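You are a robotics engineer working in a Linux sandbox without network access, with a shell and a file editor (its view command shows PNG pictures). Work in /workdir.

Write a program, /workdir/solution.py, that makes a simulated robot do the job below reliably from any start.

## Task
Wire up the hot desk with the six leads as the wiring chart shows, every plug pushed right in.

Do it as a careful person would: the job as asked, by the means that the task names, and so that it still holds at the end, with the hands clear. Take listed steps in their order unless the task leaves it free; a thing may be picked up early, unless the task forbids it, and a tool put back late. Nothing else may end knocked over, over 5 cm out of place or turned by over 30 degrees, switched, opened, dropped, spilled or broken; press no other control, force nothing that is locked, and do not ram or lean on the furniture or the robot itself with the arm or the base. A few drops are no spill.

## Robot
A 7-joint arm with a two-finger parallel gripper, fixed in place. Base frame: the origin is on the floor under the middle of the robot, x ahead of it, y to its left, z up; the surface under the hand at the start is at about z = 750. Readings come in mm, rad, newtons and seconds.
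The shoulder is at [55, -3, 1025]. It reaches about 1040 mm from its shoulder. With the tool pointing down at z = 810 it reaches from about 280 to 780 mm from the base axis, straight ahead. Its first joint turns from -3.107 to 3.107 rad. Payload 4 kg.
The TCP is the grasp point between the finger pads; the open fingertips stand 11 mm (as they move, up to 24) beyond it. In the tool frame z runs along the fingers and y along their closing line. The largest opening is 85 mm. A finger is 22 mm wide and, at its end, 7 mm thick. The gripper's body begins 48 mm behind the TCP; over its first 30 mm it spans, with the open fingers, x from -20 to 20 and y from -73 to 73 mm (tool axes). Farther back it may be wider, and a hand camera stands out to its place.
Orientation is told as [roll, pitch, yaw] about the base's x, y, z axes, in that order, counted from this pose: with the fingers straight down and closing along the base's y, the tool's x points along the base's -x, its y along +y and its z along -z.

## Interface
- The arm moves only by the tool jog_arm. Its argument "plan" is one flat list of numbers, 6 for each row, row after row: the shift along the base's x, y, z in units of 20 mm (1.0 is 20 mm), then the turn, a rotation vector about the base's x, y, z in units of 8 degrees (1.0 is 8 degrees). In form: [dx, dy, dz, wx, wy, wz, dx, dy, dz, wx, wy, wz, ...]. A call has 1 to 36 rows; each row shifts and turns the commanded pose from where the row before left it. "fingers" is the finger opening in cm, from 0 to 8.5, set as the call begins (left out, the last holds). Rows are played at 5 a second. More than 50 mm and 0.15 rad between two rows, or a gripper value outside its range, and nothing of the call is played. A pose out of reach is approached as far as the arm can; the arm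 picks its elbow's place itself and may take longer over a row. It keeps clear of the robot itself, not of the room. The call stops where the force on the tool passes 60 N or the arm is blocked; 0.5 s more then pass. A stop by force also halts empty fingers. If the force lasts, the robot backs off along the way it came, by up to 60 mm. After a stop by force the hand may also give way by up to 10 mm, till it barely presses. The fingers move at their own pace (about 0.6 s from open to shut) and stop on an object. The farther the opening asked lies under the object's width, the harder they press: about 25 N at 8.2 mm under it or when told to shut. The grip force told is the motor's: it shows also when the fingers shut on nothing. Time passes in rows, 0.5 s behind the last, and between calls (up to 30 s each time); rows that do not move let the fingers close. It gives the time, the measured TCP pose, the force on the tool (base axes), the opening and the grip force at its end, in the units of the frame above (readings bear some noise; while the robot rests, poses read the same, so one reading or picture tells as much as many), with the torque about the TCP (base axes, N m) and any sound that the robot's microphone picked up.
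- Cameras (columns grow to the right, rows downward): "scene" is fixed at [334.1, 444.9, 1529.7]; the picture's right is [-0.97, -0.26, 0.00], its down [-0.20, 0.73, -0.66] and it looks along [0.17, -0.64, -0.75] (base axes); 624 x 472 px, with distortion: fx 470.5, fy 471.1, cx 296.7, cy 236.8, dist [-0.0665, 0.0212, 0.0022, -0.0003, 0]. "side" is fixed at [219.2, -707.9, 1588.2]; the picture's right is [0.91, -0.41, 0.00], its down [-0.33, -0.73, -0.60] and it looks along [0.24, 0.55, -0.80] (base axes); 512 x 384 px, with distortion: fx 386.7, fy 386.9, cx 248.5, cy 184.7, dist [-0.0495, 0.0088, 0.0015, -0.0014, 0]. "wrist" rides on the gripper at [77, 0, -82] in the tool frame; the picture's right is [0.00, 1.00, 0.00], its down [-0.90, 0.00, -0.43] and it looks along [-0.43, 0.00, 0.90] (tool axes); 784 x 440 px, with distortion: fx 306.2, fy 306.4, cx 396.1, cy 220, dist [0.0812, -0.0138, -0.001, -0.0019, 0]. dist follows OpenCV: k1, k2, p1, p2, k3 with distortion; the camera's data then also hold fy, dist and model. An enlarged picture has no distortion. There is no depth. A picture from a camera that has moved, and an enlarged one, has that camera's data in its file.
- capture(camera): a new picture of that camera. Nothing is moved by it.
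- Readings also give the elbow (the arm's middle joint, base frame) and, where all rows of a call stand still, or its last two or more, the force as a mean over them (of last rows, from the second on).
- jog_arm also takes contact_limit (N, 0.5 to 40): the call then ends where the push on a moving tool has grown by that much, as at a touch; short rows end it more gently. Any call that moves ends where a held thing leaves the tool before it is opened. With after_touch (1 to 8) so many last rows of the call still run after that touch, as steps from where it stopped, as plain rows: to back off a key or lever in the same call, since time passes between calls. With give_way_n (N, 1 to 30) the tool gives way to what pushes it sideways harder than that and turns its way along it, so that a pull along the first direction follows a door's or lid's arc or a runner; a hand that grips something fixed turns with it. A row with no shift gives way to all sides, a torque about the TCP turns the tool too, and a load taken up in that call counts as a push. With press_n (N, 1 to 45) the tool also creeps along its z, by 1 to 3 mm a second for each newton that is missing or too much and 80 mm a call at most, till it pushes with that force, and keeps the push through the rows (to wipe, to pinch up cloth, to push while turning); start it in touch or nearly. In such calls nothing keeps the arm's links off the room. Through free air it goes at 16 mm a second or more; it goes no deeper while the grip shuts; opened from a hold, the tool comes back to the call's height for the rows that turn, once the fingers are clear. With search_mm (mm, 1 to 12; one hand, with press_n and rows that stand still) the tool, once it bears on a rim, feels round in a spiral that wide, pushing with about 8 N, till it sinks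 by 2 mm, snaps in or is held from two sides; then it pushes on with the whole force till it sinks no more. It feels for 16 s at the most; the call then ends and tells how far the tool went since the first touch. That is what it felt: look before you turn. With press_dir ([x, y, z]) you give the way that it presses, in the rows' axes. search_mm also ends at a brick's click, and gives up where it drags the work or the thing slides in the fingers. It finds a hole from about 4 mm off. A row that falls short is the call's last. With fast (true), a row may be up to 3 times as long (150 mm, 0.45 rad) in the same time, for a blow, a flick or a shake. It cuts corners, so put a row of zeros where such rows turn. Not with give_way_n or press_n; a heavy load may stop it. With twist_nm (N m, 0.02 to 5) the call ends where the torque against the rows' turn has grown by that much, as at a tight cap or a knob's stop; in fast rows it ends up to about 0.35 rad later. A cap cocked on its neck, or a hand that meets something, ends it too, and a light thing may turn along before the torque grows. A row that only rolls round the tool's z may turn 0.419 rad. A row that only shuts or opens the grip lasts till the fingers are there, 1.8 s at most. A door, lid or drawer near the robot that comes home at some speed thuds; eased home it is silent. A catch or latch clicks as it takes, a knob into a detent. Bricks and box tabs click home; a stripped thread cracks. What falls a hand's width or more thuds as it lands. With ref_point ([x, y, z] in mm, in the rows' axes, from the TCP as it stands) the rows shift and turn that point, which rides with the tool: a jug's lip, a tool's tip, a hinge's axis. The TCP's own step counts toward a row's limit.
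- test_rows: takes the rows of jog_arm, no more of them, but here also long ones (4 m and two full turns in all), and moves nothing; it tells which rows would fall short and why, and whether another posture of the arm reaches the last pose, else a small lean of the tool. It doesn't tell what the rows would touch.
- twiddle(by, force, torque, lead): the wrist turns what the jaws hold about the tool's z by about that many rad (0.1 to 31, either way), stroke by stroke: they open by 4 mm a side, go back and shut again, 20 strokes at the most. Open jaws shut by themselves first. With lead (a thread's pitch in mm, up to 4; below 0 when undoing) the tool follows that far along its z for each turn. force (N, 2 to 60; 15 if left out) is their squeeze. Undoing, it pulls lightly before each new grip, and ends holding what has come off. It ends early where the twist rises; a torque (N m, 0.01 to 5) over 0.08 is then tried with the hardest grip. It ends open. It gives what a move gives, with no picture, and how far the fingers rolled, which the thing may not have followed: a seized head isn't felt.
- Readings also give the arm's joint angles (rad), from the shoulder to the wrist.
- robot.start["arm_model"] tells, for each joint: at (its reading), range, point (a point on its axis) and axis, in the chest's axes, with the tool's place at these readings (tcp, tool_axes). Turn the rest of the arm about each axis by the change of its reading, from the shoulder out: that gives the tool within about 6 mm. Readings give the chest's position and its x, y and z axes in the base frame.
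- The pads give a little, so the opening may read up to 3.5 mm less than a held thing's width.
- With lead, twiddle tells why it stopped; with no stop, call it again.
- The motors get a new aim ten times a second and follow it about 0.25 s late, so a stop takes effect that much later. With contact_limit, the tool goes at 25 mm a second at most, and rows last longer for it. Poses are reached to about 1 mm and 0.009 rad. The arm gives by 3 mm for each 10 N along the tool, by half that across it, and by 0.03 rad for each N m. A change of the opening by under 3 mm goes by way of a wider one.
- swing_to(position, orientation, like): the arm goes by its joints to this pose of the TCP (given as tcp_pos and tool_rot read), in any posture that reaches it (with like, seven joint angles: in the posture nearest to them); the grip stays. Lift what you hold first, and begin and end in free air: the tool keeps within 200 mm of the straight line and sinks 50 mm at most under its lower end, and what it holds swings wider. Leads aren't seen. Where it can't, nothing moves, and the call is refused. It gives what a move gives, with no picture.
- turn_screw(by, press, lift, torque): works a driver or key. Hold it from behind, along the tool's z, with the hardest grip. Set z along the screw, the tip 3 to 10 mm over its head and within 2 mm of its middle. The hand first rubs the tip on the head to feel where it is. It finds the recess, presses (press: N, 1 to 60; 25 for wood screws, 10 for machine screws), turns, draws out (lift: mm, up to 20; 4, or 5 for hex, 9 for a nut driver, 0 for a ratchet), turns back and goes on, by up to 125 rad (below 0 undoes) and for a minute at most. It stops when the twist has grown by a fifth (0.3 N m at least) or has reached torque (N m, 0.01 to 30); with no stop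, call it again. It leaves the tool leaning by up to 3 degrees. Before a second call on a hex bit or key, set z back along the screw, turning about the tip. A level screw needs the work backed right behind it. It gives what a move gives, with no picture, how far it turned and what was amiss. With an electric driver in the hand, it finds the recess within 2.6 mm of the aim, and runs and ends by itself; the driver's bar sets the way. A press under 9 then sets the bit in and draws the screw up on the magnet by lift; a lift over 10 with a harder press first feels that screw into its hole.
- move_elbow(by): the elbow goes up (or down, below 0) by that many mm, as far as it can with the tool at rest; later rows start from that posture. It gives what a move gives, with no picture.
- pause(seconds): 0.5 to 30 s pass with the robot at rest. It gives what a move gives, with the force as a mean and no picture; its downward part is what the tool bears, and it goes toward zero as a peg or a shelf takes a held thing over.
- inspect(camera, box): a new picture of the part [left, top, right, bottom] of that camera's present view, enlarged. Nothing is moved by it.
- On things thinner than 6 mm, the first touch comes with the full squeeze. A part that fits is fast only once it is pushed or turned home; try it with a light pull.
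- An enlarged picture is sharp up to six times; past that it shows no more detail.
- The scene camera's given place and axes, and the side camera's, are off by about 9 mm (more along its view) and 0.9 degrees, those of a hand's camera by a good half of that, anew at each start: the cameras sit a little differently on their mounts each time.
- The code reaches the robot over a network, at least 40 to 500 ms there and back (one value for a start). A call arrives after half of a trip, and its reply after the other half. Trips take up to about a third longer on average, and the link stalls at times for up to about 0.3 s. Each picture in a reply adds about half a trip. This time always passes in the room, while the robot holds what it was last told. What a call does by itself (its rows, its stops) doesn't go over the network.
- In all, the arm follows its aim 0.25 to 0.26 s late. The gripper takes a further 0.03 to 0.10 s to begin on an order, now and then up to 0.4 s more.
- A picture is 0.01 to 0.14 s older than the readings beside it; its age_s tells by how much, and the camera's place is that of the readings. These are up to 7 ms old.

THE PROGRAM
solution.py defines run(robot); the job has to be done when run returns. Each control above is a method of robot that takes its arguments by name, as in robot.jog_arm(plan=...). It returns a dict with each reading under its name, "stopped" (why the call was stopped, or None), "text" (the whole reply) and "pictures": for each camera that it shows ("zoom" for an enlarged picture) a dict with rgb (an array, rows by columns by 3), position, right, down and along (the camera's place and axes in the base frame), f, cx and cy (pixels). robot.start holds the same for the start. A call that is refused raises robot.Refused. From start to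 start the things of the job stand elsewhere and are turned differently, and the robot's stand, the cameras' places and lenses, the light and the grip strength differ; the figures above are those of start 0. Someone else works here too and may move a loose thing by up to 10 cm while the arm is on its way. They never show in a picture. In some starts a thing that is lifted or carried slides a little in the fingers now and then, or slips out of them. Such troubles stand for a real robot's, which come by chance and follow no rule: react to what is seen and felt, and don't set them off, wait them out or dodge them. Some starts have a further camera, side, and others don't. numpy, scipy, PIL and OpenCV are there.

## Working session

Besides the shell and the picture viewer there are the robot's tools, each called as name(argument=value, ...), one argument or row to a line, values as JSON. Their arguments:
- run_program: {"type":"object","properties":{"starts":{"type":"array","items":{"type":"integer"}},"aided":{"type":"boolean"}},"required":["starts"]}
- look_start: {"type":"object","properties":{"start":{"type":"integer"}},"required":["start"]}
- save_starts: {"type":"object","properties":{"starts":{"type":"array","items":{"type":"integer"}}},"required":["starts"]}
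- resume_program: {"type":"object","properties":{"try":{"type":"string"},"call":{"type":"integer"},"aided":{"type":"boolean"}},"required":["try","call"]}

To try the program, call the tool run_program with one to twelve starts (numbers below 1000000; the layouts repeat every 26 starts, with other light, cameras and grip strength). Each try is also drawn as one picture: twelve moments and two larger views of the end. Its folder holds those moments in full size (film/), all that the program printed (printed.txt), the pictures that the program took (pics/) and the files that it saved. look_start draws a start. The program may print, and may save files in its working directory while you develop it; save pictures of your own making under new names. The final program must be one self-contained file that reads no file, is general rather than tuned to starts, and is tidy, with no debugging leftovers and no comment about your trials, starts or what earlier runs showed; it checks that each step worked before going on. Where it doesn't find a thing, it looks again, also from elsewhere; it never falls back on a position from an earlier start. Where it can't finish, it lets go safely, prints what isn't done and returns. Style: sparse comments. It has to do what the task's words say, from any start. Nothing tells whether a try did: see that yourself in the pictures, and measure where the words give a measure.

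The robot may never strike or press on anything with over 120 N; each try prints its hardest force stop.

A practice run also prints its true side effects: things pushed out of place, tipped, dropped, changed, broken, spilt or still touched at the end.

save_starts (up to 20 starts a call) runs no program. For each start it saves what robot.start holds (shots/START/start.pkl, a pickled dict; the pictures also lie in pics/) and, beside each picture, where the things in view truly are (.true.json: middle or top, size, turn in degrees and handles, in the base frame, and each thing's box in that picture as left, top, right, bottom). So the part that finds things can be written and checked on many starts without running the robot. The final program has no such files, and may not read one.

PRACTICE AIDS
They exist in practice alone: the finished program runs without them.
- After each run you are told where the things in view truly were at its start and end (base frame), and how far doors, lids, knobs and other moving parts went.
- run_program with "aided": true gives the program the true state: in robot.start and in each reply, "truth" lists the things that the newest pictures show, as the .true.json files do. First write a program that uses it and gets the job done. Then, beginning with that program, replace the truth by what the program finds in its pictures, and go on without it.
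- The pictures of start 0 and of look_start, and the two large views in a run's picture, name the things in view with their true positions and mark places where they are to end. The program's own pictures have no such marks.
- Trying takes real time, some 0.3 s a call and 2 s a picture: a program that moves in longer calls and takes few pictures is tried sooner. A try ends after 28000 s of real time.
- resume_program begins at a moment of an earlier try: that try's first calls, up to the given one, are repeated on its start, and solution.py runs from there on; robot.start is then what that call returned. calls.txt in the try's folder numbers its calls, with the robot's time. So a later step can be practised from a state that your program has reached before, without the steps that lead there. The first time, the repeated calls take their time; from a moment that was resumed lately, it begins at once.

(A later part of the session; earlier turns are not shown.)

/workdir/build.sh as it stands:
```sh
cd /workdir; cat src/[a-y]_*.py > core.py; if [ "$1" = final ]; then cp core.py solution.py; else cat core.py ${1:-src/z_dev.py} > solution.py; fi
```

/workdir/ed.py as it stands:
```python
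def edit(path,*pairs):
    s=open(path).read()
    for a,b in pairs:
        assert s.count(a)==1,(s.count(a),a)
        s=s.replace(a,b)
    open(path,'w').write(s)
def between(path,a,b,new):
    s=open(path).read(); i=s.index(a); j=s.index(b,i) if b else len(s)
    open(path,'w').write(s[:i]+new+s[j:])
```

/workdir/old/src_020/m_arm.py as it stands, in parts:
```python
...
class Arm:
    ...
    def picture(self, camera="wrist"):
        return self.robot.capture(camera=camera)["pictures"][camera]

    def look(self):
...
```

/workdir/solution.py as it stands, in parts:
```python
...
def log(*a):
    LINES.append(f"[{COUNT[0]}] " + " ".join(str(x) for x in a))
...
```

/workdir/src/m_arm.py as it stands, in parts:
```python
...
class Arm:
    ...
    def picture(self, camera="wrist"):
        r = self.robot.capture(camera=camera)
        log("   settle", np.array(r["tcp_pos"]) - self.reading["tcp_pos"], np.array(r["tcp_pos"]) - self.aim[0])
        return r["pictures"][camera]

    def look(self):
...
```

run_program(
  starts=[23,14,8,10,11,12,13,15,16,18,19,20],
)

```text
start 23: the program crashed; ended at 17 s after 3 calls; force stops 0; side effects: none; picture: runs/026_start23/film.png
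truly, at the start (base frame, mm): black lead middle [269.0, 426.0, 752.0]; black plug middle [368.0, 508.0, 756.0], turned -65.0 degrees; black plug middle [395.0, 450.0, 756.0], turned -65.0 degrees; blue lead middle [376.0, 152.0, 753.0]; blue plug middle [434.0, 268.0, 756.0], turned -41.0 degrees; blue plug middle [483.0, 226.0, 756.0], turned -41.0 degrees; yellow lead middle [146.0, 561.0, 753.0]; yellow plug middle [229.0, 660.0, 756.0], turned -54.0 degrees; yellow plug middle [267.0, 608.0, 756.0], turned -54.0 degrees; white lead middle [620.0, 74.0, 752.0]; white plug middle [720.0, 154.0, 755.0], turned -66.0 degrees; white plug middle [746.0, 96.0, 755.0], turned -66.0 degrees; green lead middle [492.0, 203.0, 754.0]; green plug middle [464.0, 335.0, 755.0], turned -13.0 degrees; green plug middle [526.0, 320.0, 755.0], turned -13.0 degrees; red lead middle [538.0, 148.0, 753.0]
truly, at the end (base frame, mm): black lead middle [269.0, 426.0, 752.0]; black plug middle [368.0, 508.0, 756.0], turned -65.0 degrees; black plug middle [395.0, 450.0, 756.0], turned -65.0 degrees; blue lead middle [376.0, 152.0, 753.0]; blue plug middle [434.0, 268.0, 756.0], turned -41.0 degrees; blue plug middle [483.0, 226.0, 756.0], turned -41.0 degrees; yellow lead middle [146.0, 561.0, 753.0]; yellow plug middle [229.0, 660.0, 756.0], turned -54.0 degrees; yellow plug middle [267.0, 608.0, 756.0], turned -54.0 degrees; white lead middle [620.0, 74.0, 752.0]; white plug middle [720.0, 154.0, 755.0], turned -66.0 degrees; white plug middle [746.0, 96.0, 755.0], turned -66.0 degrees; green lead middle [492.0, 203.0, 754.0]; green plug middle [464.0, 335.0, 755.0], turned -13.0 degrees; green plug middle [526.0, 320.0, 755.0], turned -13.0 degrees; red lead middle [538.0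, 148.0, 753.0]
[3] wired 0 pulls 0 setbacks 0 out 0 real 24 {'swing_to': 10.6, 'jog_arm': 3.7, 'capture': 3.5} t None
Traceback (most recent call last):
  File "solution.py", line 1327, in run
    if job.locate_rail():
       ~~~~~~~~~~~~~~~^^
  File "solution.py", line 1044, in locate_rail
    pictures.append(arm.picture())
                    ~~~~~~~~~~~^^
  File "solution.py", line 687, in picture
    log("   settle", np.array(r["tcp_pos"]) - self.reading["tcp_pos"], np.array(r["tcp_pos"]) - self.aim[0])
                              ~^^^^^^^^^^^
KeyError: 'tcp_pos'

start 14: the program crashed; ended at 17 s after 3 calls; force stops 0; side effects: none; picture: runs/026_start14/film.png
truly, at the start (base frame, mm): black lead middle [404.0, 138.0, 752.0]; black plug middle [531.0, 139.0, 756.0], turned -105.0 degrees; black plug middle [517.0, 76.0, 756.0], turned -105.0 degrees; blue lead middle [435.0, -106.0, 755.0]; blue plug middle [530.0, -17.0, 756.0], turned -61.0 degrees; blue plug middle [560.0, -73.0, 756.0], turned -61.0 degrees; yellow lead middle [290.0, 219.0, 752.0]; yellow plug middle [419.0, 224.0, 756.0], turned -103.0 degrees; yellow plug middle [406.0, 160.0, 757.0], turned -102.0 degrees; white lead middle [366.0, -515.0, 752.0]; white plug middle [451.0, -419.0, 755.0], turned -56.0 degrees; white plug middle [487.0, -472.0, 755.0], turned -56.0 degrees; green lead middle [389.0, -106.0, 753.0]; green plug middle [515.0, -139.0, 756.0], turned -115.0 degrees; green plug middle [487.0, -190.0, 755.0], turned -113.0 degrees; red lead middle [340.0, -232.0, 753.0]
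truly, at the end (base frame, mm): black lead middle [404.0, 138.0, 752.0]; black plug middle [531.0, 139.0, 756.0], turned -105.0 degrees; black plug middle [517.0, 76.0, 756.0], turned -105.0 degrees; blue lead middle [435.0, -106.0, 755.0]; blue plug middle [530.0, -17.0, 756.0], turned -61.0 degrees; blue plug middle [560.0, -73.0, 756.0], turned -61.0 degrees; yellow lead middle [290.0, 219.0, 752.0]; yellow plug middle [419.0, 224.0, 756.0], turned -103.0 degrees; yellow plug middle [406.0, 160.0, 757.0], turned -102.0 degrees; white lead middle [366.0, -515.0, 752.0]; white plug middle [451.0, -419.0, 755.0], turned -56.0 degrees; white plug middle [487.0, -472.0, 755.0], turned -56.0 degrees; green lead middle [389.0, -106.0, 753.0]; green plug middle [515.0, -139.0, 756.0], turned -115.0 degrees; green plug middle [487.0, -190.0, 755.0], turned -113.0 degrees; red lead middle [340.0, -232.0, 753.0]
[3] wired 0 pulls 0 setbacks 0 out 0 real 23 {'swing_to': 11.6, 'jog_arm': 3.0, 'capture': 2.4} t None
Traceback (most recent call last):
  File "solution.py", line 1327, in run
    if job.locate_rail():
       ~~~~~~~~~~~~~~~^^
  File "solution.py", line 1044, in locate_rail
    pictures.append(arm.picture())
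                    ~~~~~~~~~~~^^
  File "solution.py", line 687, in picture
    log("   settle", np.array(r["tcp_pos"]) - self.reading["tcp_pos"], np.array(r["tcp_pos"]) - self.aim[0])
                              ~^^^^^^^^^^^
KeyError: 'tcp_pos'

start 8: the program crashed; ended at 19 s after 3 calls; force stops 0; side effects: none; picture: runs/026_start8/film.png
truly, at the start (base frame, mm): black lead middle [460.0, -70.0, 752.0]; black plug middle [551.0, 21.0, 756.0], turned -59.0 degrees; black plug middle [584.0, -35.0, 756.0], turned -59.0 degrees; blue lead middle [323.0, -273.0, 753.0]; blue plug middle [439.0, -209.0, 756.0], turned -74.0 degrees; blue plug middle [451.0, -273.0, 756.0], turned -75.0 degrees; yellow lead middle [280.0, 81.0, 752.0]; yellow plug middle [385.0, 159.0, 756.0], turned -68.0 degrees; yellow plug middle [409.0, 100.0, 756.0], turned -68.0 degrees; white lead middle [298.0, -474.0, 752.0]; white plug middle [416.0, -420.0, 756.0], turned -78.0 degrees; white plug middle [425.0, -484.0, 755.0], turned -80.0 degrees; green lead middle [418.0, -210.0, 752.0]; green plug middle [529.0, -141.0, 755.0], turned -72.0 degrees; green plug middle [548.0, -202.0, 755.0], turned -72.0 degrees; red lead middle [407.0, -399.0, 753.0]
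truly, at the end (base frame, mm): black lead middle [460.0, -70.0, 752.0]; black plug middle [551.0, 21.0, 756.0], turned -59.0 degrees; black plug middle [584.0, -35.0, 756.0], turned -59.0 degrees; blue lead middle [323.0, -273.0, 753.0]; blue plug middle [439.0, -209.0, 756.0], turned -74.0 degrees; blue plug middle [451.0, -273.0, 756.0], turned -75.0 degrees; yellow lead middle [280.0, 81.0, 752.0]; yellow plug middle [385.0, 159.0, 756.0], turned -68.0 degrees; yellow plug middle [409.0, 100.0, 756.0], turned -68.0 degrees; white lead middle [298.0, -474.0, 752.0]; white plug middle [416.0, -420.0, 756.0], turned -78.0 degrees; white plug middle [425.0, -484.0, 755.0], turned -80.0 degrees; green lead middle [418.0, -210.0, 752.0]; green plug middle [529.0, -141.0, 755.0], turned -72.0 degrees; green plug middle [548.0, -202.0, 755.0], turned -72.0 degrees; red lead middle [407.0, -399.0, 753.0]
[3] wired 0 pulls 0 setbacks 0 out 0 real 25 {'swing_to': 13.1, 'jog_arm': 3.3, 'capture': 2.8} t None
Traceback (most recent call last):
  File "solution.py", line 1327, in run
    if job.locate_rail():
       ~~~~~~~~~~~~~~~^^
  File "solution.py", line 1044, in locate_rail
    pictures.append(arm.picture())
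                    ~~~~~~~~~~~^^
  File "solution.py", line 687, in picture
    log("   settle", np.array(r["tcp_pos"]) - self.reading["tcp_pos"], np.array(r["tcp_pos"]) - self.aim[0])
                              ~^^^^^^^^^^^
KeyError: 'tcp_pos'

start 10: the program crashed; ended at 18 s after 3 calls; force stops 0; side effects: none; picture: runs/026_start10/film.png
truly, at the start (base frame, mm): black lead middle [403.0, -53.0, 752.0]; black plug middle [515.0, 11.0, 756.0], turned -74.0 degrees; black plug middle [529.0, -43.0, 756.0], turned -73.0 degrees; blue lead middle [432.0, -75.0, 756.0]; blue plug middle [558.0, -99.0, 757.0], turned -113.0 degrees; blue plug middle [537.0, -152.0, 756.0], turned -112.0 degrees; yellow lead middle [397.0, 266.0, 753.0]; yellow plug middle [527.0, 267.0, 756.0], turned -104.0 degrees; yellow plug middle [512.0, 205.0, 756.0], turned -104.0 degrees; white lead middle [312.0, -443.0, 752.0]; white plug middle [438.0, -465.0, 755.0], turned -114.0 degrees; white plug middle [412.0, -523.0, 755.0], turned -114.0 degrees; green lead middle [439.0, -222.0, 752.0]; green plug middle [567.0, -199.0, 755.0], turned -94.0 degrees; green plug middle [563.0, -263.0, 755.0], turned -94.0 degrees; red lead middle [384.0, -300.0, 753.0]
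truly, at the end (base frame, mm): black lead middle [403.0, -53.0, 752.0]; black plug middle [515.0, 11.0, 756.0], turned -74.0 degrees; black plug middle [529.0, -43.0, 756.0], turned -73.0 degrees; blue lead middle [432.0, -75.0, 756.0]; blue plug middle [558.0, -99.0, 757.0], turned -113.0 degrees; blue plug middle [537.0, -152.0, 756.0], turned -112.0 degrees; yellow lead middle [397.0, 266.0, 753.0]; yellow plug middle [527.0, 267.0, 756.0], turned -104.0 degrees; yellow plug middle [512.0, 205.0, 756.0], turned -104.0 degrees; white lead middle [312.0, -443.0, 752.0]; white plug middle [438.0, -465.0, 755.0], turned -114.0 degrees; white plug middle [412.0, -523.0, 755.0], turned -114.0 degrees; green lead middle [439.0, -222.0, 752.0]; green plug middle [567.0, -199.0, 755.0], turned -94.0 degrees; green plug middle [563.0, -263.0, 755.0], turned -94.0 degrees; red lead middle [384.0, -300.0, 753.0]
[3] wired 0 pulls 0 setbacks 0 out 0 real 23 {'swing_to': 12.9, 'jog_arm': 3.2, 'capture': 3.0} t None
Traceback (most recent call last):
  File "solution.py", line 1327, in run
    if job.locate_rail():
       ~~~~~~~~~~~~~~~^^
  File "solution.py", line 1044, in locate_rail
    pictures.append(arm.picture())
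                    ~~~~~~~~~~~^^
  File "solution.py", line 687, in picture
    log("   settle", np.array(r["tcp_pos"]) - self.reading["tcp_pos"], np.array(r["tcp_pos"]) - self.aim[0])
                              ~^^^^^^^^^^^
KeyError: 'tcp_pos'

start 11: the program crashed; ended at 17 s after 3 calls; force stops 0; side effects: none; picture: runs/026_start11/film.png
truly, at the start (base frame, mm): black lead middle [421.0, 123.0, 752.0]; black plug middle [550.0, 129.0, 756.0], turned -102.0 degrees; black plug middle [537.0, 67.0, 756.0], turned -102.0 degrees; blue lead middle [368.0, -45.0, 753.0]; blue plug middle [479.0, 24.0, 756.0], turned -72.0 degrees; blue plug middle [498.0, -37.0, 756.0], turned -72.0 degrees; yellow lead middle [344.0, 236.0, 753.0]; yellow plug middle [472.0, 258.0, 756.0], turned -94.0 degrees; yellow plug middle [467.0, 195.0, 756.0], turned -94.0 degrees; white lead middle [457.0, -556.0, 752.0]; white plug middle [550.0, -467.0, 755.0], turned -61.0 degrees; white plug middle [581.0, -523.0, 755.0], turned -61.0 degrees; green lead middle [405.0, -157.0, 752.0]; green plug middle [525.0, -105.0, 755.0], turned -81.0 degrees; green plug middle [535.0, -168.0, 755.0], turned -81.0 degrees; red lead middle [453.0, -283.0, 753.0]
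truly, at the end (base frame, mm): black lead middle [421.0, 123.0, 752.0]; black plug middle [550.0, 129.0, 756.0], turned -102.0 degrees; black plug middle [537.0, 67.0, 756.0], turned -102.0 degrees; blue lead middle [368.0, -45.0, 753.0]; blue plug middle [479.0, 24.0, 756.0], turned -72.0 degrees; blue plug middle [498.0, -37.0, 756.0], turned -72.0 degrees; yellow lead middle [344.0, 236.0, 753.0]; yellow plug middle [472.0, 258.0, 756.0], turned -94.0 degrees; yellow plug middle [467.0, 195.0, 756.0], turned -94.0 degrees; white lead middle [457.0, -556.0, 752.0]; white plug middle [550.0, -467.0, 755.0], turned -61.0 degrees; white plug middle [581.0, -523.0, 755.0], turned -61.0 degrees; green lead middle [405.0, -157.0, 752.0]; green plug middle [525.0, -105.0, 755.0], turned -81.0 degrees; green plug middle [535.0, -168.0, 755.0], turned -81.0 degrees; red lead middle [453.0, -283.0, 753.0]
[3] wired 0 pulls 0 setbacks 0 out 0 real 22 {'swing_to': 11.4, 'jog_arm': 3.1, 'capture': 2.5} t None
Traceback (most recent call last):
  File "solution.py", line 1327, in run
    if job.locate_rail():
       ~~~~~~~~~~~~~~~^^
  File "solution.py", line 1044, in locate_rail
    pictures.append(arm.picture())
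                    ~~~~~~~~~~~^^
  File "solution.py", line 687, in picture
    log("   settle", np.array(r["tcp_pos"]) - self.reading["tcp_pos"], np.array(r["tcp_pos"]) - self.aim[0])
                              ~^^^^^^^^^^^
KeyError: 'tcp_pos'

start 12: the program crashed; ended at 18 s after 3 calls; force stops 0; side effects: none; picture: runs/026_start12/film.png
truly, at the start (base frame, mm): black lead middle [312.0, 393.0, 756.0]; black plug middle [395.0, 488.0, 756.0], turned -56.0 degrees; black plug middle [431.0, 435.0, 756.0], turned -56.0 degrees; blue lead middle [368.0, 213.0, 753.0]; blue plug middle [450.0, 313.0, 756.0], turned -54.0 degrees; blue plug middle [488.0, 262.0, 756.0], turned -54.0 degrees; yellow lead middle [209.0, 290.0, 753.0]; yellow plug middle [206.0, 420.0, 756.0], turned -13.0 degrees; yellow plug middle [268.0, 405.0, 756.0], turned -13.0 degrees; white lead middle [655.0, -77.0, 752.0]; white plug middle [737.0, 23.0, 755.0], turned -54.0 degrees; white plug middle [774.0, -29.0, 755.0], turned -54.0 degrees; green lead middle [479.0, 149.0, 752.0]; green plug middle [564.0, 248.0, 755.0], turned -55.0 degrees; green plug middle [601.0, 196.0, 755.0], turned -55.0 degrees; red lead middle [577.0, 19.0, 753.0]
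truly, at the end (base frame, mm): black lead middle [312.0, 393.0, 756.0]; black plug middle [395.0, 488.0, 756.0], turned -56.0 degrees; black plug middle [431.0, 435.0, 756.0], turned -56.0 degrees; blue lead middle [368.0, 213.0, 753.0]; blue plug middle [450.0, 313.0, 756.0], turned -54.0 degrees; blue plug middle [488.0, 262.0, 756.0], turned -54.0 degrees; yellow lead middle [209.0, 290.0, 753.0]; yellow plug middle [206.0, 420.0, 756.0], turned -13.0 degrees; yellow plug middle [268.0, 405.0, 756.0], turned -13.0 degrees; white lead middle [655.0, -77.0, 752.0]; white plug middle [737.0, 23.0, 755.0], turned -54.0 degrees; white plug middle [774.0, -29.0, 755.0], turned -54.0 degrees; green lead middle [479.0, 149.0, 752.0]; green plug middle [564.0, 248.0, 755.0], turned -55.0 degrees; green plug middle [601.0, 196.0, 755.0], turned -55.0 degrees; red lead middle [577.0, 19.0, 753.0]
[3] wired 0 pulls 0 setbacks 0 out 0 real 22 {'swing_to': 11.9, 'jog_arm': 3.2, 'capture': 2.6} t None
Traceback (most recent call last):
  File "solution.py", line 1327, in run
    if job.locate_rail():
       ~~~~~~~~~~~~~~~^^
  File "solution.py", line 1044, in locate_rail
    pictures.append(arm.picture())
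                    ~~~~~~~~~~~^^
  File "solution.py", line 687, in picture
    log("   settle", np.array(r["tcp_pos"]) - self.reading["tcp_pos"], np.array(r["tcp_pos"]) - self.aim[0])
                              ~^^^^^^^^^^^
KeyError: 'tcp_pos'

start 13: the program crashed; ended at 19 s after 3 calls; force stops 0; side effects: none; picture: runs/026_start13/film.png
truly, at the start (base frame, mm): black lead middle [340.0, 296.0, 752.0]; black plug middle [379.0, 416.0, 756.0], turned -28.0 degrees; black plug middle [435.0, 386.0, 756.0], turned -35.0 degrees; blue lead middle [383.0, 202.0, 754.0]; blue plug middle [458.0, 311.0, 756.0], turned -47.0 degrees; blue plug middle [496.0, 260.0, 756.0], turned -48.0 degrees; yellow lead middle [100.0, 606.0, 753.0]; yellow plug middle [218.0, 659.0, 756.0], turned -80.0 degrees; yellow plug middle [229.0, 596.0, 756.0], turned -80.0 degrees; white lead middle [559.0, -79.0, 751.0]; white plug middle [596.0, 44.0, 755.0], turned -31.0 degrees; white plug middle [651.0, 11.0, 755.0], turned -31.0 degrees; green lead middle [460.0, 246.0, 752.0]; green plug middle [555.0, 335.0, 755.0], turned -61.0 degrees; green plug middle [587.0, 279.0, 755.0], turned -61.0 degrees; red lead middle [568.0, 87.0, 753.0]
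truly, at the end (base frame, mm): black lead middle [340.0, 296.0, 752.0]; black plug middle [379.0, 416.0, 756.0], turned -28.0 degrees; black plug middle [435.0, 386.0, 756.0], turned -35.0 degrees; blue lead middle [383.0, 202.0, 754.0]; blue plug middle [458.0, 311.0, 756.0], turned -47.0 degrees; blue plug middle [496.0, 260.0, 756.0], turned -48.0 degrees; yellow lead middle [100.0, 606.0, 753.0]; yellow plug middle [218.0, 659.0, 756.0], turned -80.0 degrees; yellow plug middle [229.0, 596.0, 756.0], turned -80.0 degrees; white lead middle [559.0, -79.0, 751.0]; white plug middle [596.0, 44.0, 755.0], turned -31.0 degrees; white plug middle [651.0, 11.0, 755.0], turned -31.0 degrees; green lead middle [460.0, 246.0, 752.0]; green plug middle [555.0, 335.0, 755.0], turned -61.0 degrees; green plug middle [587.0, 279.0, 755.0], turned -61.0 degrees; red lead middle [568.0, 87.0, 753.0]
[3] wired 0 pulls 0 setbacks 0 out 0 real 24 {'swing_to': 13.4, 'jog_arm': 3.0, 'capture': 2.3} t None
Traceback (most recent call last):
  File "solution.py", line 1327, in run
    if job.locate_rail():
       ~~~~~~~~~~~~~~~^^
  File "solution.py", line 1044, in locate_rail
    pictures.append(arm.picture())
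                    ~~~~~~~~~~~^^
  File "solution.py", line 687, in picture
    log("   settle", np.array(r["tcp_pos"]) - self.reading["tcp_pos"], np.array(r["tcp_pos"]) - self.aim[0])
                              ~^^^^^^^^^^^
KeyError: 'tcp_pos'

start 15: the program crashed; ended at 19 s after 3 calls; force stops 0; side effects: none; picture: runs/026_start15/film.png
truly, at the start (base frame, mm): black lead middle [299.0, -41.0, 752.0]; black plug middle [389.0, 50.0, 756.0], turned -59.0 degrees; black plug middle [422.0, -5.0, 756.0], turned -59.0 degrees; blue lead middle [302.0, -171.0, 753.0]; blue plug middle [399.0, -85.0, 756.0], turned -63.0 degrees; blue plug middle [428.0, -142.0, 756.0], turned -63.0 degrees; yellow lead middle [243.0, 170.0, 752.0]; yellow plug middle [372.0, 177.0, 756.0], turned -101.0 degrees; yellow plug middle [360.0, 114.0, 756.0], turned -101.0 degrees; white lead middle [379.0, -534.0, 752.0]; white plug middle [478.0, -453.0, 755.0], turned -65.0 degrees; white plug middle [505.0, -511.0, 755.0], turned -65.0 degrees; green lead middle [342.0, -298.0, 752.0]; green plug middle [440.0, -212.0, 755.0], turned -61.0 degrees; green plug middle [470.0, -268.0, 755.0], turned -61.0 degrees; red lead middle [381.0, -364.0, 754.0]
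truly, at the end (base frame, mm): black lead middle [299.0, -41.0, 752.0]; black plug middle [389.0, 50.0, 756.0], turned -59.0 degrees; black plug middle [422.0, -5.0, 756.0], turned -59.0 degrees; blue lead middle [302.0, -171.0, 753.0]; blue plug middle [399.0, -85.0, 756.0], turned -63.0 degrees; blue plug middle [428.0, -142.0, 756.0], turned -63.0 degrees; yellow lead middle [243.0, 170.0, 752.0]; yellow plug middle [372.0, 177.0, 756.0], turned -101.0 degrees; yellow plug middle [360.0, 114.0, 756.0], turned -101.0 degrees; white lead middle [379.0, -534.0, 752.0]; white plug middle [478.0, -453.0, 755.0], turned -65.0 degrees; white plug middle [505.0, -511.0, 755.0], turned -65.0 degrees; green lead middle [342.0, -298.0, 752.0]; green plug middle [440.0, -212.0, 755.0], turned -61.0 degrees; green plug middle [470.0, -268.0, 755.0], turned -61.0 degrees; red lead middle [381.0, -364.0, 754.0]
[3] wired 0 pulls 0 setbacks 0 out 0 real 25 {'swing_to': 14.7, 'jog_arm': 3.1, 'capture': 2.6} t None
Traceback (most recent call last):
  File "solution.py", line 1327, in run
    if job.locate_rail():
       ~~~~~~~~~~~~~~~^^
  File "solution.py", line 1044, in locate_rail
    pictures.append(arm.picture())
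                    ~~~~~~~~~~~^^
  File "solution.py", line 687, in picture
    log("   settle", np.array(r["tcp_pos"]) - self.reading["tcp_pos"], np.array(r["tcp_pos"]) - self.aim[0])
                              ~^^^^^^^^^^^
KeyError: 'tcp_pos'

start 16: the program crashed; ended at 23 s after 3 calls; force stops 0; side effects: none; picture: runs/026_start16/film.png
truly, at the start (base frame, mm): black lead middle [261.0, 21.0, 752.0]; black plug middle [385.0, -15.0, 756.0], turned -121.0 degrees; black plug middle [352.0, -70.0, 756.0], turned -121.0 degrees; blue lead middle [377.0, -127.0, 753.0]; blue plug middle [497.0, -76.0, 756.0], turned -81.0 degrees; blue plug middle [507.0, -139.0, 756.0], turned -81.0 degrees; yellow lead middle [252.0, 195.0, 753.0]; yellow plug middle [381.0, 210.0, 756.0], turned -98.0 degrees; yellow plug middle [372.0, 147.0, 756.0], turned -98.0 degrees; white lead middle [298.0, -562.0, 752.0]; white plug middle [358.0, -443.0, 755.0], turned -36.0 degrees; white plug middle [418.0, -510.0, 755.0], turned -54.0 degrees; green lead middle [311.0, -262.0, 752.0]; green plug middle [435.0, -220.0, 755.0], turned -85.0 degrees; green plug middle [440.0, -284.0, 755.0], turned -85.0 degrees; red lead middle [381.0, -437.0, 754.0]
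truly, at the end (base frame, mm): black lead middle [261.0, 21.0, 752.0]; black plug middle [385.0, -15.0, 756.0], turned -121.0 degrees; black plug middle [352.0, -70.0, 756.0], turned -121.0 degrees; blue lead middle [377.0, -127.0, 753.0]; blue plug middle [497.0, -76.0, 756.0], turned -81.0 degrees; blue plug middle [507.0, -139.0, 756.0], turned -81.0 degrees; yellow lead middle [252.0, 195.0, 753.0]; yellow plug middle [381.0, 210.0, 756.0], turned -98.0 degrees; yellow plug middle [372.0, 147.0, 756.0], turned -98.0 degrees; white lead middle [298.0, -562.0, 752.0]; white plug middle [358.0, -443.0, 755.0], turned -36.0 degrees; white plug middle [418.0, -510.0, 755.0], turned -54.0 degrees; green lead middle [311.0, -262.0, 752.0]; green plug middle [435.0, -220.0, 755.0], turned -85.0 degrees; green plug middle [440.0, -284.0, 755.0], turned -85.0 degrees; red lead middle [381.0, -437.0, 754.0]
[3] wired 0 pulls 0 setbacks 0 out 0 real 30 {'swing_to': 16.9, 'jog_arm': 3.4, 'capture': 3.1} t None
Traceback (most recent call last):
  File "solution.py", line 1327, in run
    if job.locate_rail():
       ~~~~~~~~~~~~~~~^^
  File "solution.py", line 1044, in locate_rail
    pictures.append(arm.picture())
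                    ~~~~~~~~~~~^^
  File "solution.py", line 687, in picture
    log("   settle", np.array(r["tcp_pos"]) - self.reading["tcp_pos"], np.array(r["tcp_pos"]) - self.aim[0])
                              ~^^^^^^^^^^^
KeyError: 'tcp_pos'

start 18: the program crashed; ended at 16 s after 3 calls; force stops 0; side effects: none; picture: runs/026_start18/film.png
truly, at the start (base frame, mm): black lead middle [431.0, 130.0, 752.0]; black plug middle [535.0, 207.0, 756.0], turned -67.0 degrees; black plug middle [557.0, 147.0, 756.0], turned -70.0 degrees; blue lead middle [401.0, 104.0, 755.0]; blue plug middle [528.0, 71.0, 757.0], turned -118.0 degrees; blue plug middle [496.0, 16.0, 756.0], turned -118.0 degrees; yellow lead middle [323.0, 252.0, 753.0]; yellow plug middle [439.0, 310.0, 756.0], turned -77.0 degrees; yellow plug middle [453.0, 248.0, 756.0], turned -77.0 degrees; white lead middle [428.0, -414.0, 752.0]; white plug middle [552.0, -383.0, 755.0], turned -91.0 degrees; white plug middle [552.0, -447.0, 755.0], turned -91.0 degrees; green lead middle [430.0, -45.0, 752.0]; green plug middle [559.0, -68.0, 755.0], turned -114.0 degrees; green plug middle [533.0, -126.0, 755.0], turned -114.0 degrees; red lead middle [357.0, -294.0, 753.0]
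truly, at the end (base frame, mm): black lead middle [431.0, 130.0, 752.0]; black plug middle [535.0, 207.0, 756.0], turned -67.0 degrees; black plug middle [557.0, 147.0, 756.0], turned -70.0 degrees; blue lead middle [401.0, 104.0, 755.0]; blue plug middle [528.0, 71.0, 757.0], turned -118.0 degrees; blue plug middle [496.0, 16.0, 756.0], turned -118.0 degrees; yellow lead middle [323.0, 252.0, 753.0]; yellow plug middle [439.0, 310.0, 756.0], turned -77.0 degrees; yellow plug middle [453.0, 248.0, 756.0], turned -77.0 degrees; white lead middle [428.0, -414.0, 752.0]; white plug middle [552.0, -383.0, 755.0], turned -91.0 degrees; white plug middle [552.0, -447.0, 755.0], turned -91.0 degrees; green lead middle [430.0, -45.0, 752.0]; green plug middle [559.0, -68.0, 755.0], turned -114.0 degrees; green plug middle [533.0, -126.0, 755.0], turned -114.0 degrees; red lead middle [357.0, -294.0, 753.0]
[3] wired 0 pulls 0 setbacks 0 out 0 real 20 {'swing_to': 10.2, 'jog_arm': 3.0, 'capture': 2.8} t None
Traceback (most recent call last):
  File "solution.py", line 1327, in run
    if job.locate_rail():
       ~~~~~~~~~~~~~~~^^
  File "solution.py", line 1044, in locate_rail
    pictures.append(arm.picture())
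                    ~~~~~~~~~~~^^
  File "solution.py", line 687, in picture
    log("   settle", np.array(r["tcp_pos"]) - self.reading["tcp_pos"], np.array(r["tcp_pos"]) - self.aim[0])
                              ~^^^^^^^^^^^
KeyError: 'tcp_pos'

start 19: the program crashed; ended at 15 s after 3 calls; force stops 0; side effects: none; picture: runs/026_start19/film.png
truly, at the start (base frame, mm): black lead middle [228.0, 263.0, 752.0]; black plug middle [335.0, 335.0, 756.0], turned -70.0 degrees; black plug middle [356.0, 275.0, 756.0], turned -70.0 degrees; blue lead middle [357.0, 213.0, 753.0]; blue plug middle [436.0, 316.0, 756.0], turned -52.0 degrees; blue plug middle [476.0, 266.0, 756.0], turned -52.0 degrees; yellow lead middle [120.0, 421.0, 753.0]; yellow plug middle [223.0, 501.0, 756.0], turned -67.0 degrees; yellow plug middle [248.0, 442.0, 756.0], turned -67.0 degrees; white lead middle [660.0, -19.0, 752.0]; white plug middle [753.0, 70.0, 755.0], turned -59.0 degrees; white plug middle [784.0, 14.0, 755.0], turned -61.0 degrees; green lead middle [524.0, 176.0, 752.0]; green plug middle [628.0, 255.0, 755.0], turned -67.0 degrees; green plug middle [654.0, 196.0, 755.0], turned -67.0 degrees; red lead middle [578.0, -11.0, 754.0]
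truly, at the end (base frame, mm): black lead middle [228.0, 263.0, 752.0]; black plug middle [335.0, 335.0, 756.0], turned -70.0 degrees; black plug middle [356.0, 275.0, 756.0], turned -70.0 degrees; blue lead middle [357.0, 213.0, 753.0]; blue plug middle [436.0, 316.0, 756.0], turned -52.0 degrees; blue plug middle [476.0, 266.0, 756.0], turned -52.0 degrees; yellow lead middle [120.0, 421.0, 753.0]; yellow plug middle [223.0, 501.0, 756.0], turned -67.0 degrees; yellow plug middle [248.0, 442.0, 756.0], turned -67.0 degrees; white lead middle [660.0, -19.0, 752.0]; white plug middle [753.0, 70.0, 755.0], turned -59.0 degrees; white plug middle [784.0, 14.0, 755.0], turned -61.0 degrees; green lead middle [524.0, 176.0, 752.0]; green plug middle [628.0, 255.0, 755.0], turned -67.0 degrees; green plug middle [654.0, 196.0, 755.0], turned -67.0 degrees; red lead middle [578.0, -11.0, 754.0]
[3] wired 0 pulls 0 setbacks 0 out 0 real 21 {'swing_to': 10.7, 'jog_arm': 3.1, 'capture': 2.7} t None
Traceback (most recent call last):
  File "solution.py", line 1327, in run
    if job.locate_rail():
       ~~~~~~~~~~~~~~~^^
  File "solution.py", line 1044, in locate_rail
    pictures.append(arm.picture())
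                    ~~~~~~~~~~~^^
  File "solution.py", line 687, in picture
    log("   settle", np.array(r["tcp_pos"]) - self.reading["tcp_pos"], np.array(r["tcp_pos"]) - self.aim[0])
                              ~^^^^^^^^^^^
KeyError: 'tcp_pos'

start 20: the program crashed; ended at 19 s after 3 calls; force stops 0; side effects: none; picture: runs/026_start20/film.png
truly, at the start (base frame, mm): black lead middle [347.0, 365.0, 752.0]; black plug middle [428.0, 458.0, 756.0], turned -48.0 degrees; black plug middle [470.0, 410.0, 756.0], turned -48.0 degrees; blue lead middle [346.0, 245.0, 754.0]; blue plug middle [414.0, 356.0, 756.0], turned -45.0 degrees; blue plug middle [458.0, 309.0, 757.0], turned -47.0 degrees; yellow lead middle [140.0, 503.0, 753.0]; yellow plug middle [206.0, 615.0, 756.0], turned -45.0 degrees; yellow plug middle [251.0, 570.0, 756.0], turned -45.0 degrees; white lead middle [567.0, -4.0, 752.0]; white plug middle [635.0, 106.0, 755.0], turned -46.0 degrees; white plug middle [679.0, 59.0, 755.0], turned -46.0 degrees; green lead middle [413.0, 237.0, 752.0]; green plug middle [525.0, 305.0, 755.0], turned -73.0 degrees; green plug middle [544.0, 244.0, 755.0], turned -73.0 degrees; red lead middle [568.0, 99.0, 753.0]
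truly, at the end (base frame, mm): black lead middle [347.0, 365.0, 752.0]; black plug middle [428.0, 458.0, 756.0], turned -48.0 degrees; black plug middle [470.0, 410.0, 756.0], turned -48.0 degrees; blue lead middle [346.0, 245.0, 754.0]; blue plug middle [414.0, 356.0, 756.0], turned -45.0 degrees; blue plug middle [458.0, 309.0, 757.0], turned -47.0 degrees; yellow lead middle [140.0, 503.0, 753.0]; yellow plug middle [206.0, 615.0, 756.0], turned -45.0 degrees; yellow plug middle [251.0, 570.0, 756.0], turned -45.0 degrees; white lead middle [567.0, -4.0, 752.0]; white plug middle [635.0, 106.0, 755.0], turned -46.0 degrees; white plug middle [679.0, 59.0, 755.0], turned -46.0 degrees; green lead middle [413.0, 237.0, 752.0]; green plug middle [525.0, 305.0, 755.0], turned -73.0 degrees; green plug middle [544.0, 244.0, 755.0], turned -73.0 degrees; red lead middle [568.0, 99.0, 753.0]
[3] wired 0 pulls 0 setbacks 0 out 0 real 25 {'swing_to': 12.5, 'jog_arm': 3.6, 'capture': 3.3} t None
Traceback (most recent call last):
  File "solution.py", line 1327, in run
    if job.locate_rail():
       ~~~~~~~~~~~~~~~^^
  File "solution.py", line 1044, in locate_rail
    pictures.append(arm.picture())
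                    ~~~~~~~~~~~^^
  File "solution.py", line 687, in picture
    log("   settle", np.array(r["tcp_pos"]) - self.reading["tcp_pos"], np.array(r["tcp_pos"]) - self.aim[0])
                              ~^^^^^^^^^^^
KeyError: 'tcp_pos'
```

```bash
cd /workdir && python3 - <<'E'
from ed import *
edit('src/m_arm.py', ("""        r = self.robot.capture(camera=camera)
        log("   settle", np.array(r["tcp_pos"]) - self.reading["tcp_pos"], np.array(r["tcp_pos"]) - self.aim[0])
        return r["pictures"][camera]
""", """        return self.robot.capture(camera=camera)["pictures"][camera]
"""))
E
bash build.sh; python3 -c "import solution"; rm -rf runs/026_*; grep -n "hov" solution.py
```

```text
1082:        hov = arm.pose()[0] - arm.aimed()[0]
1087:        log("   hover err", hov, "over err", arm.pose()[0] - over)
```

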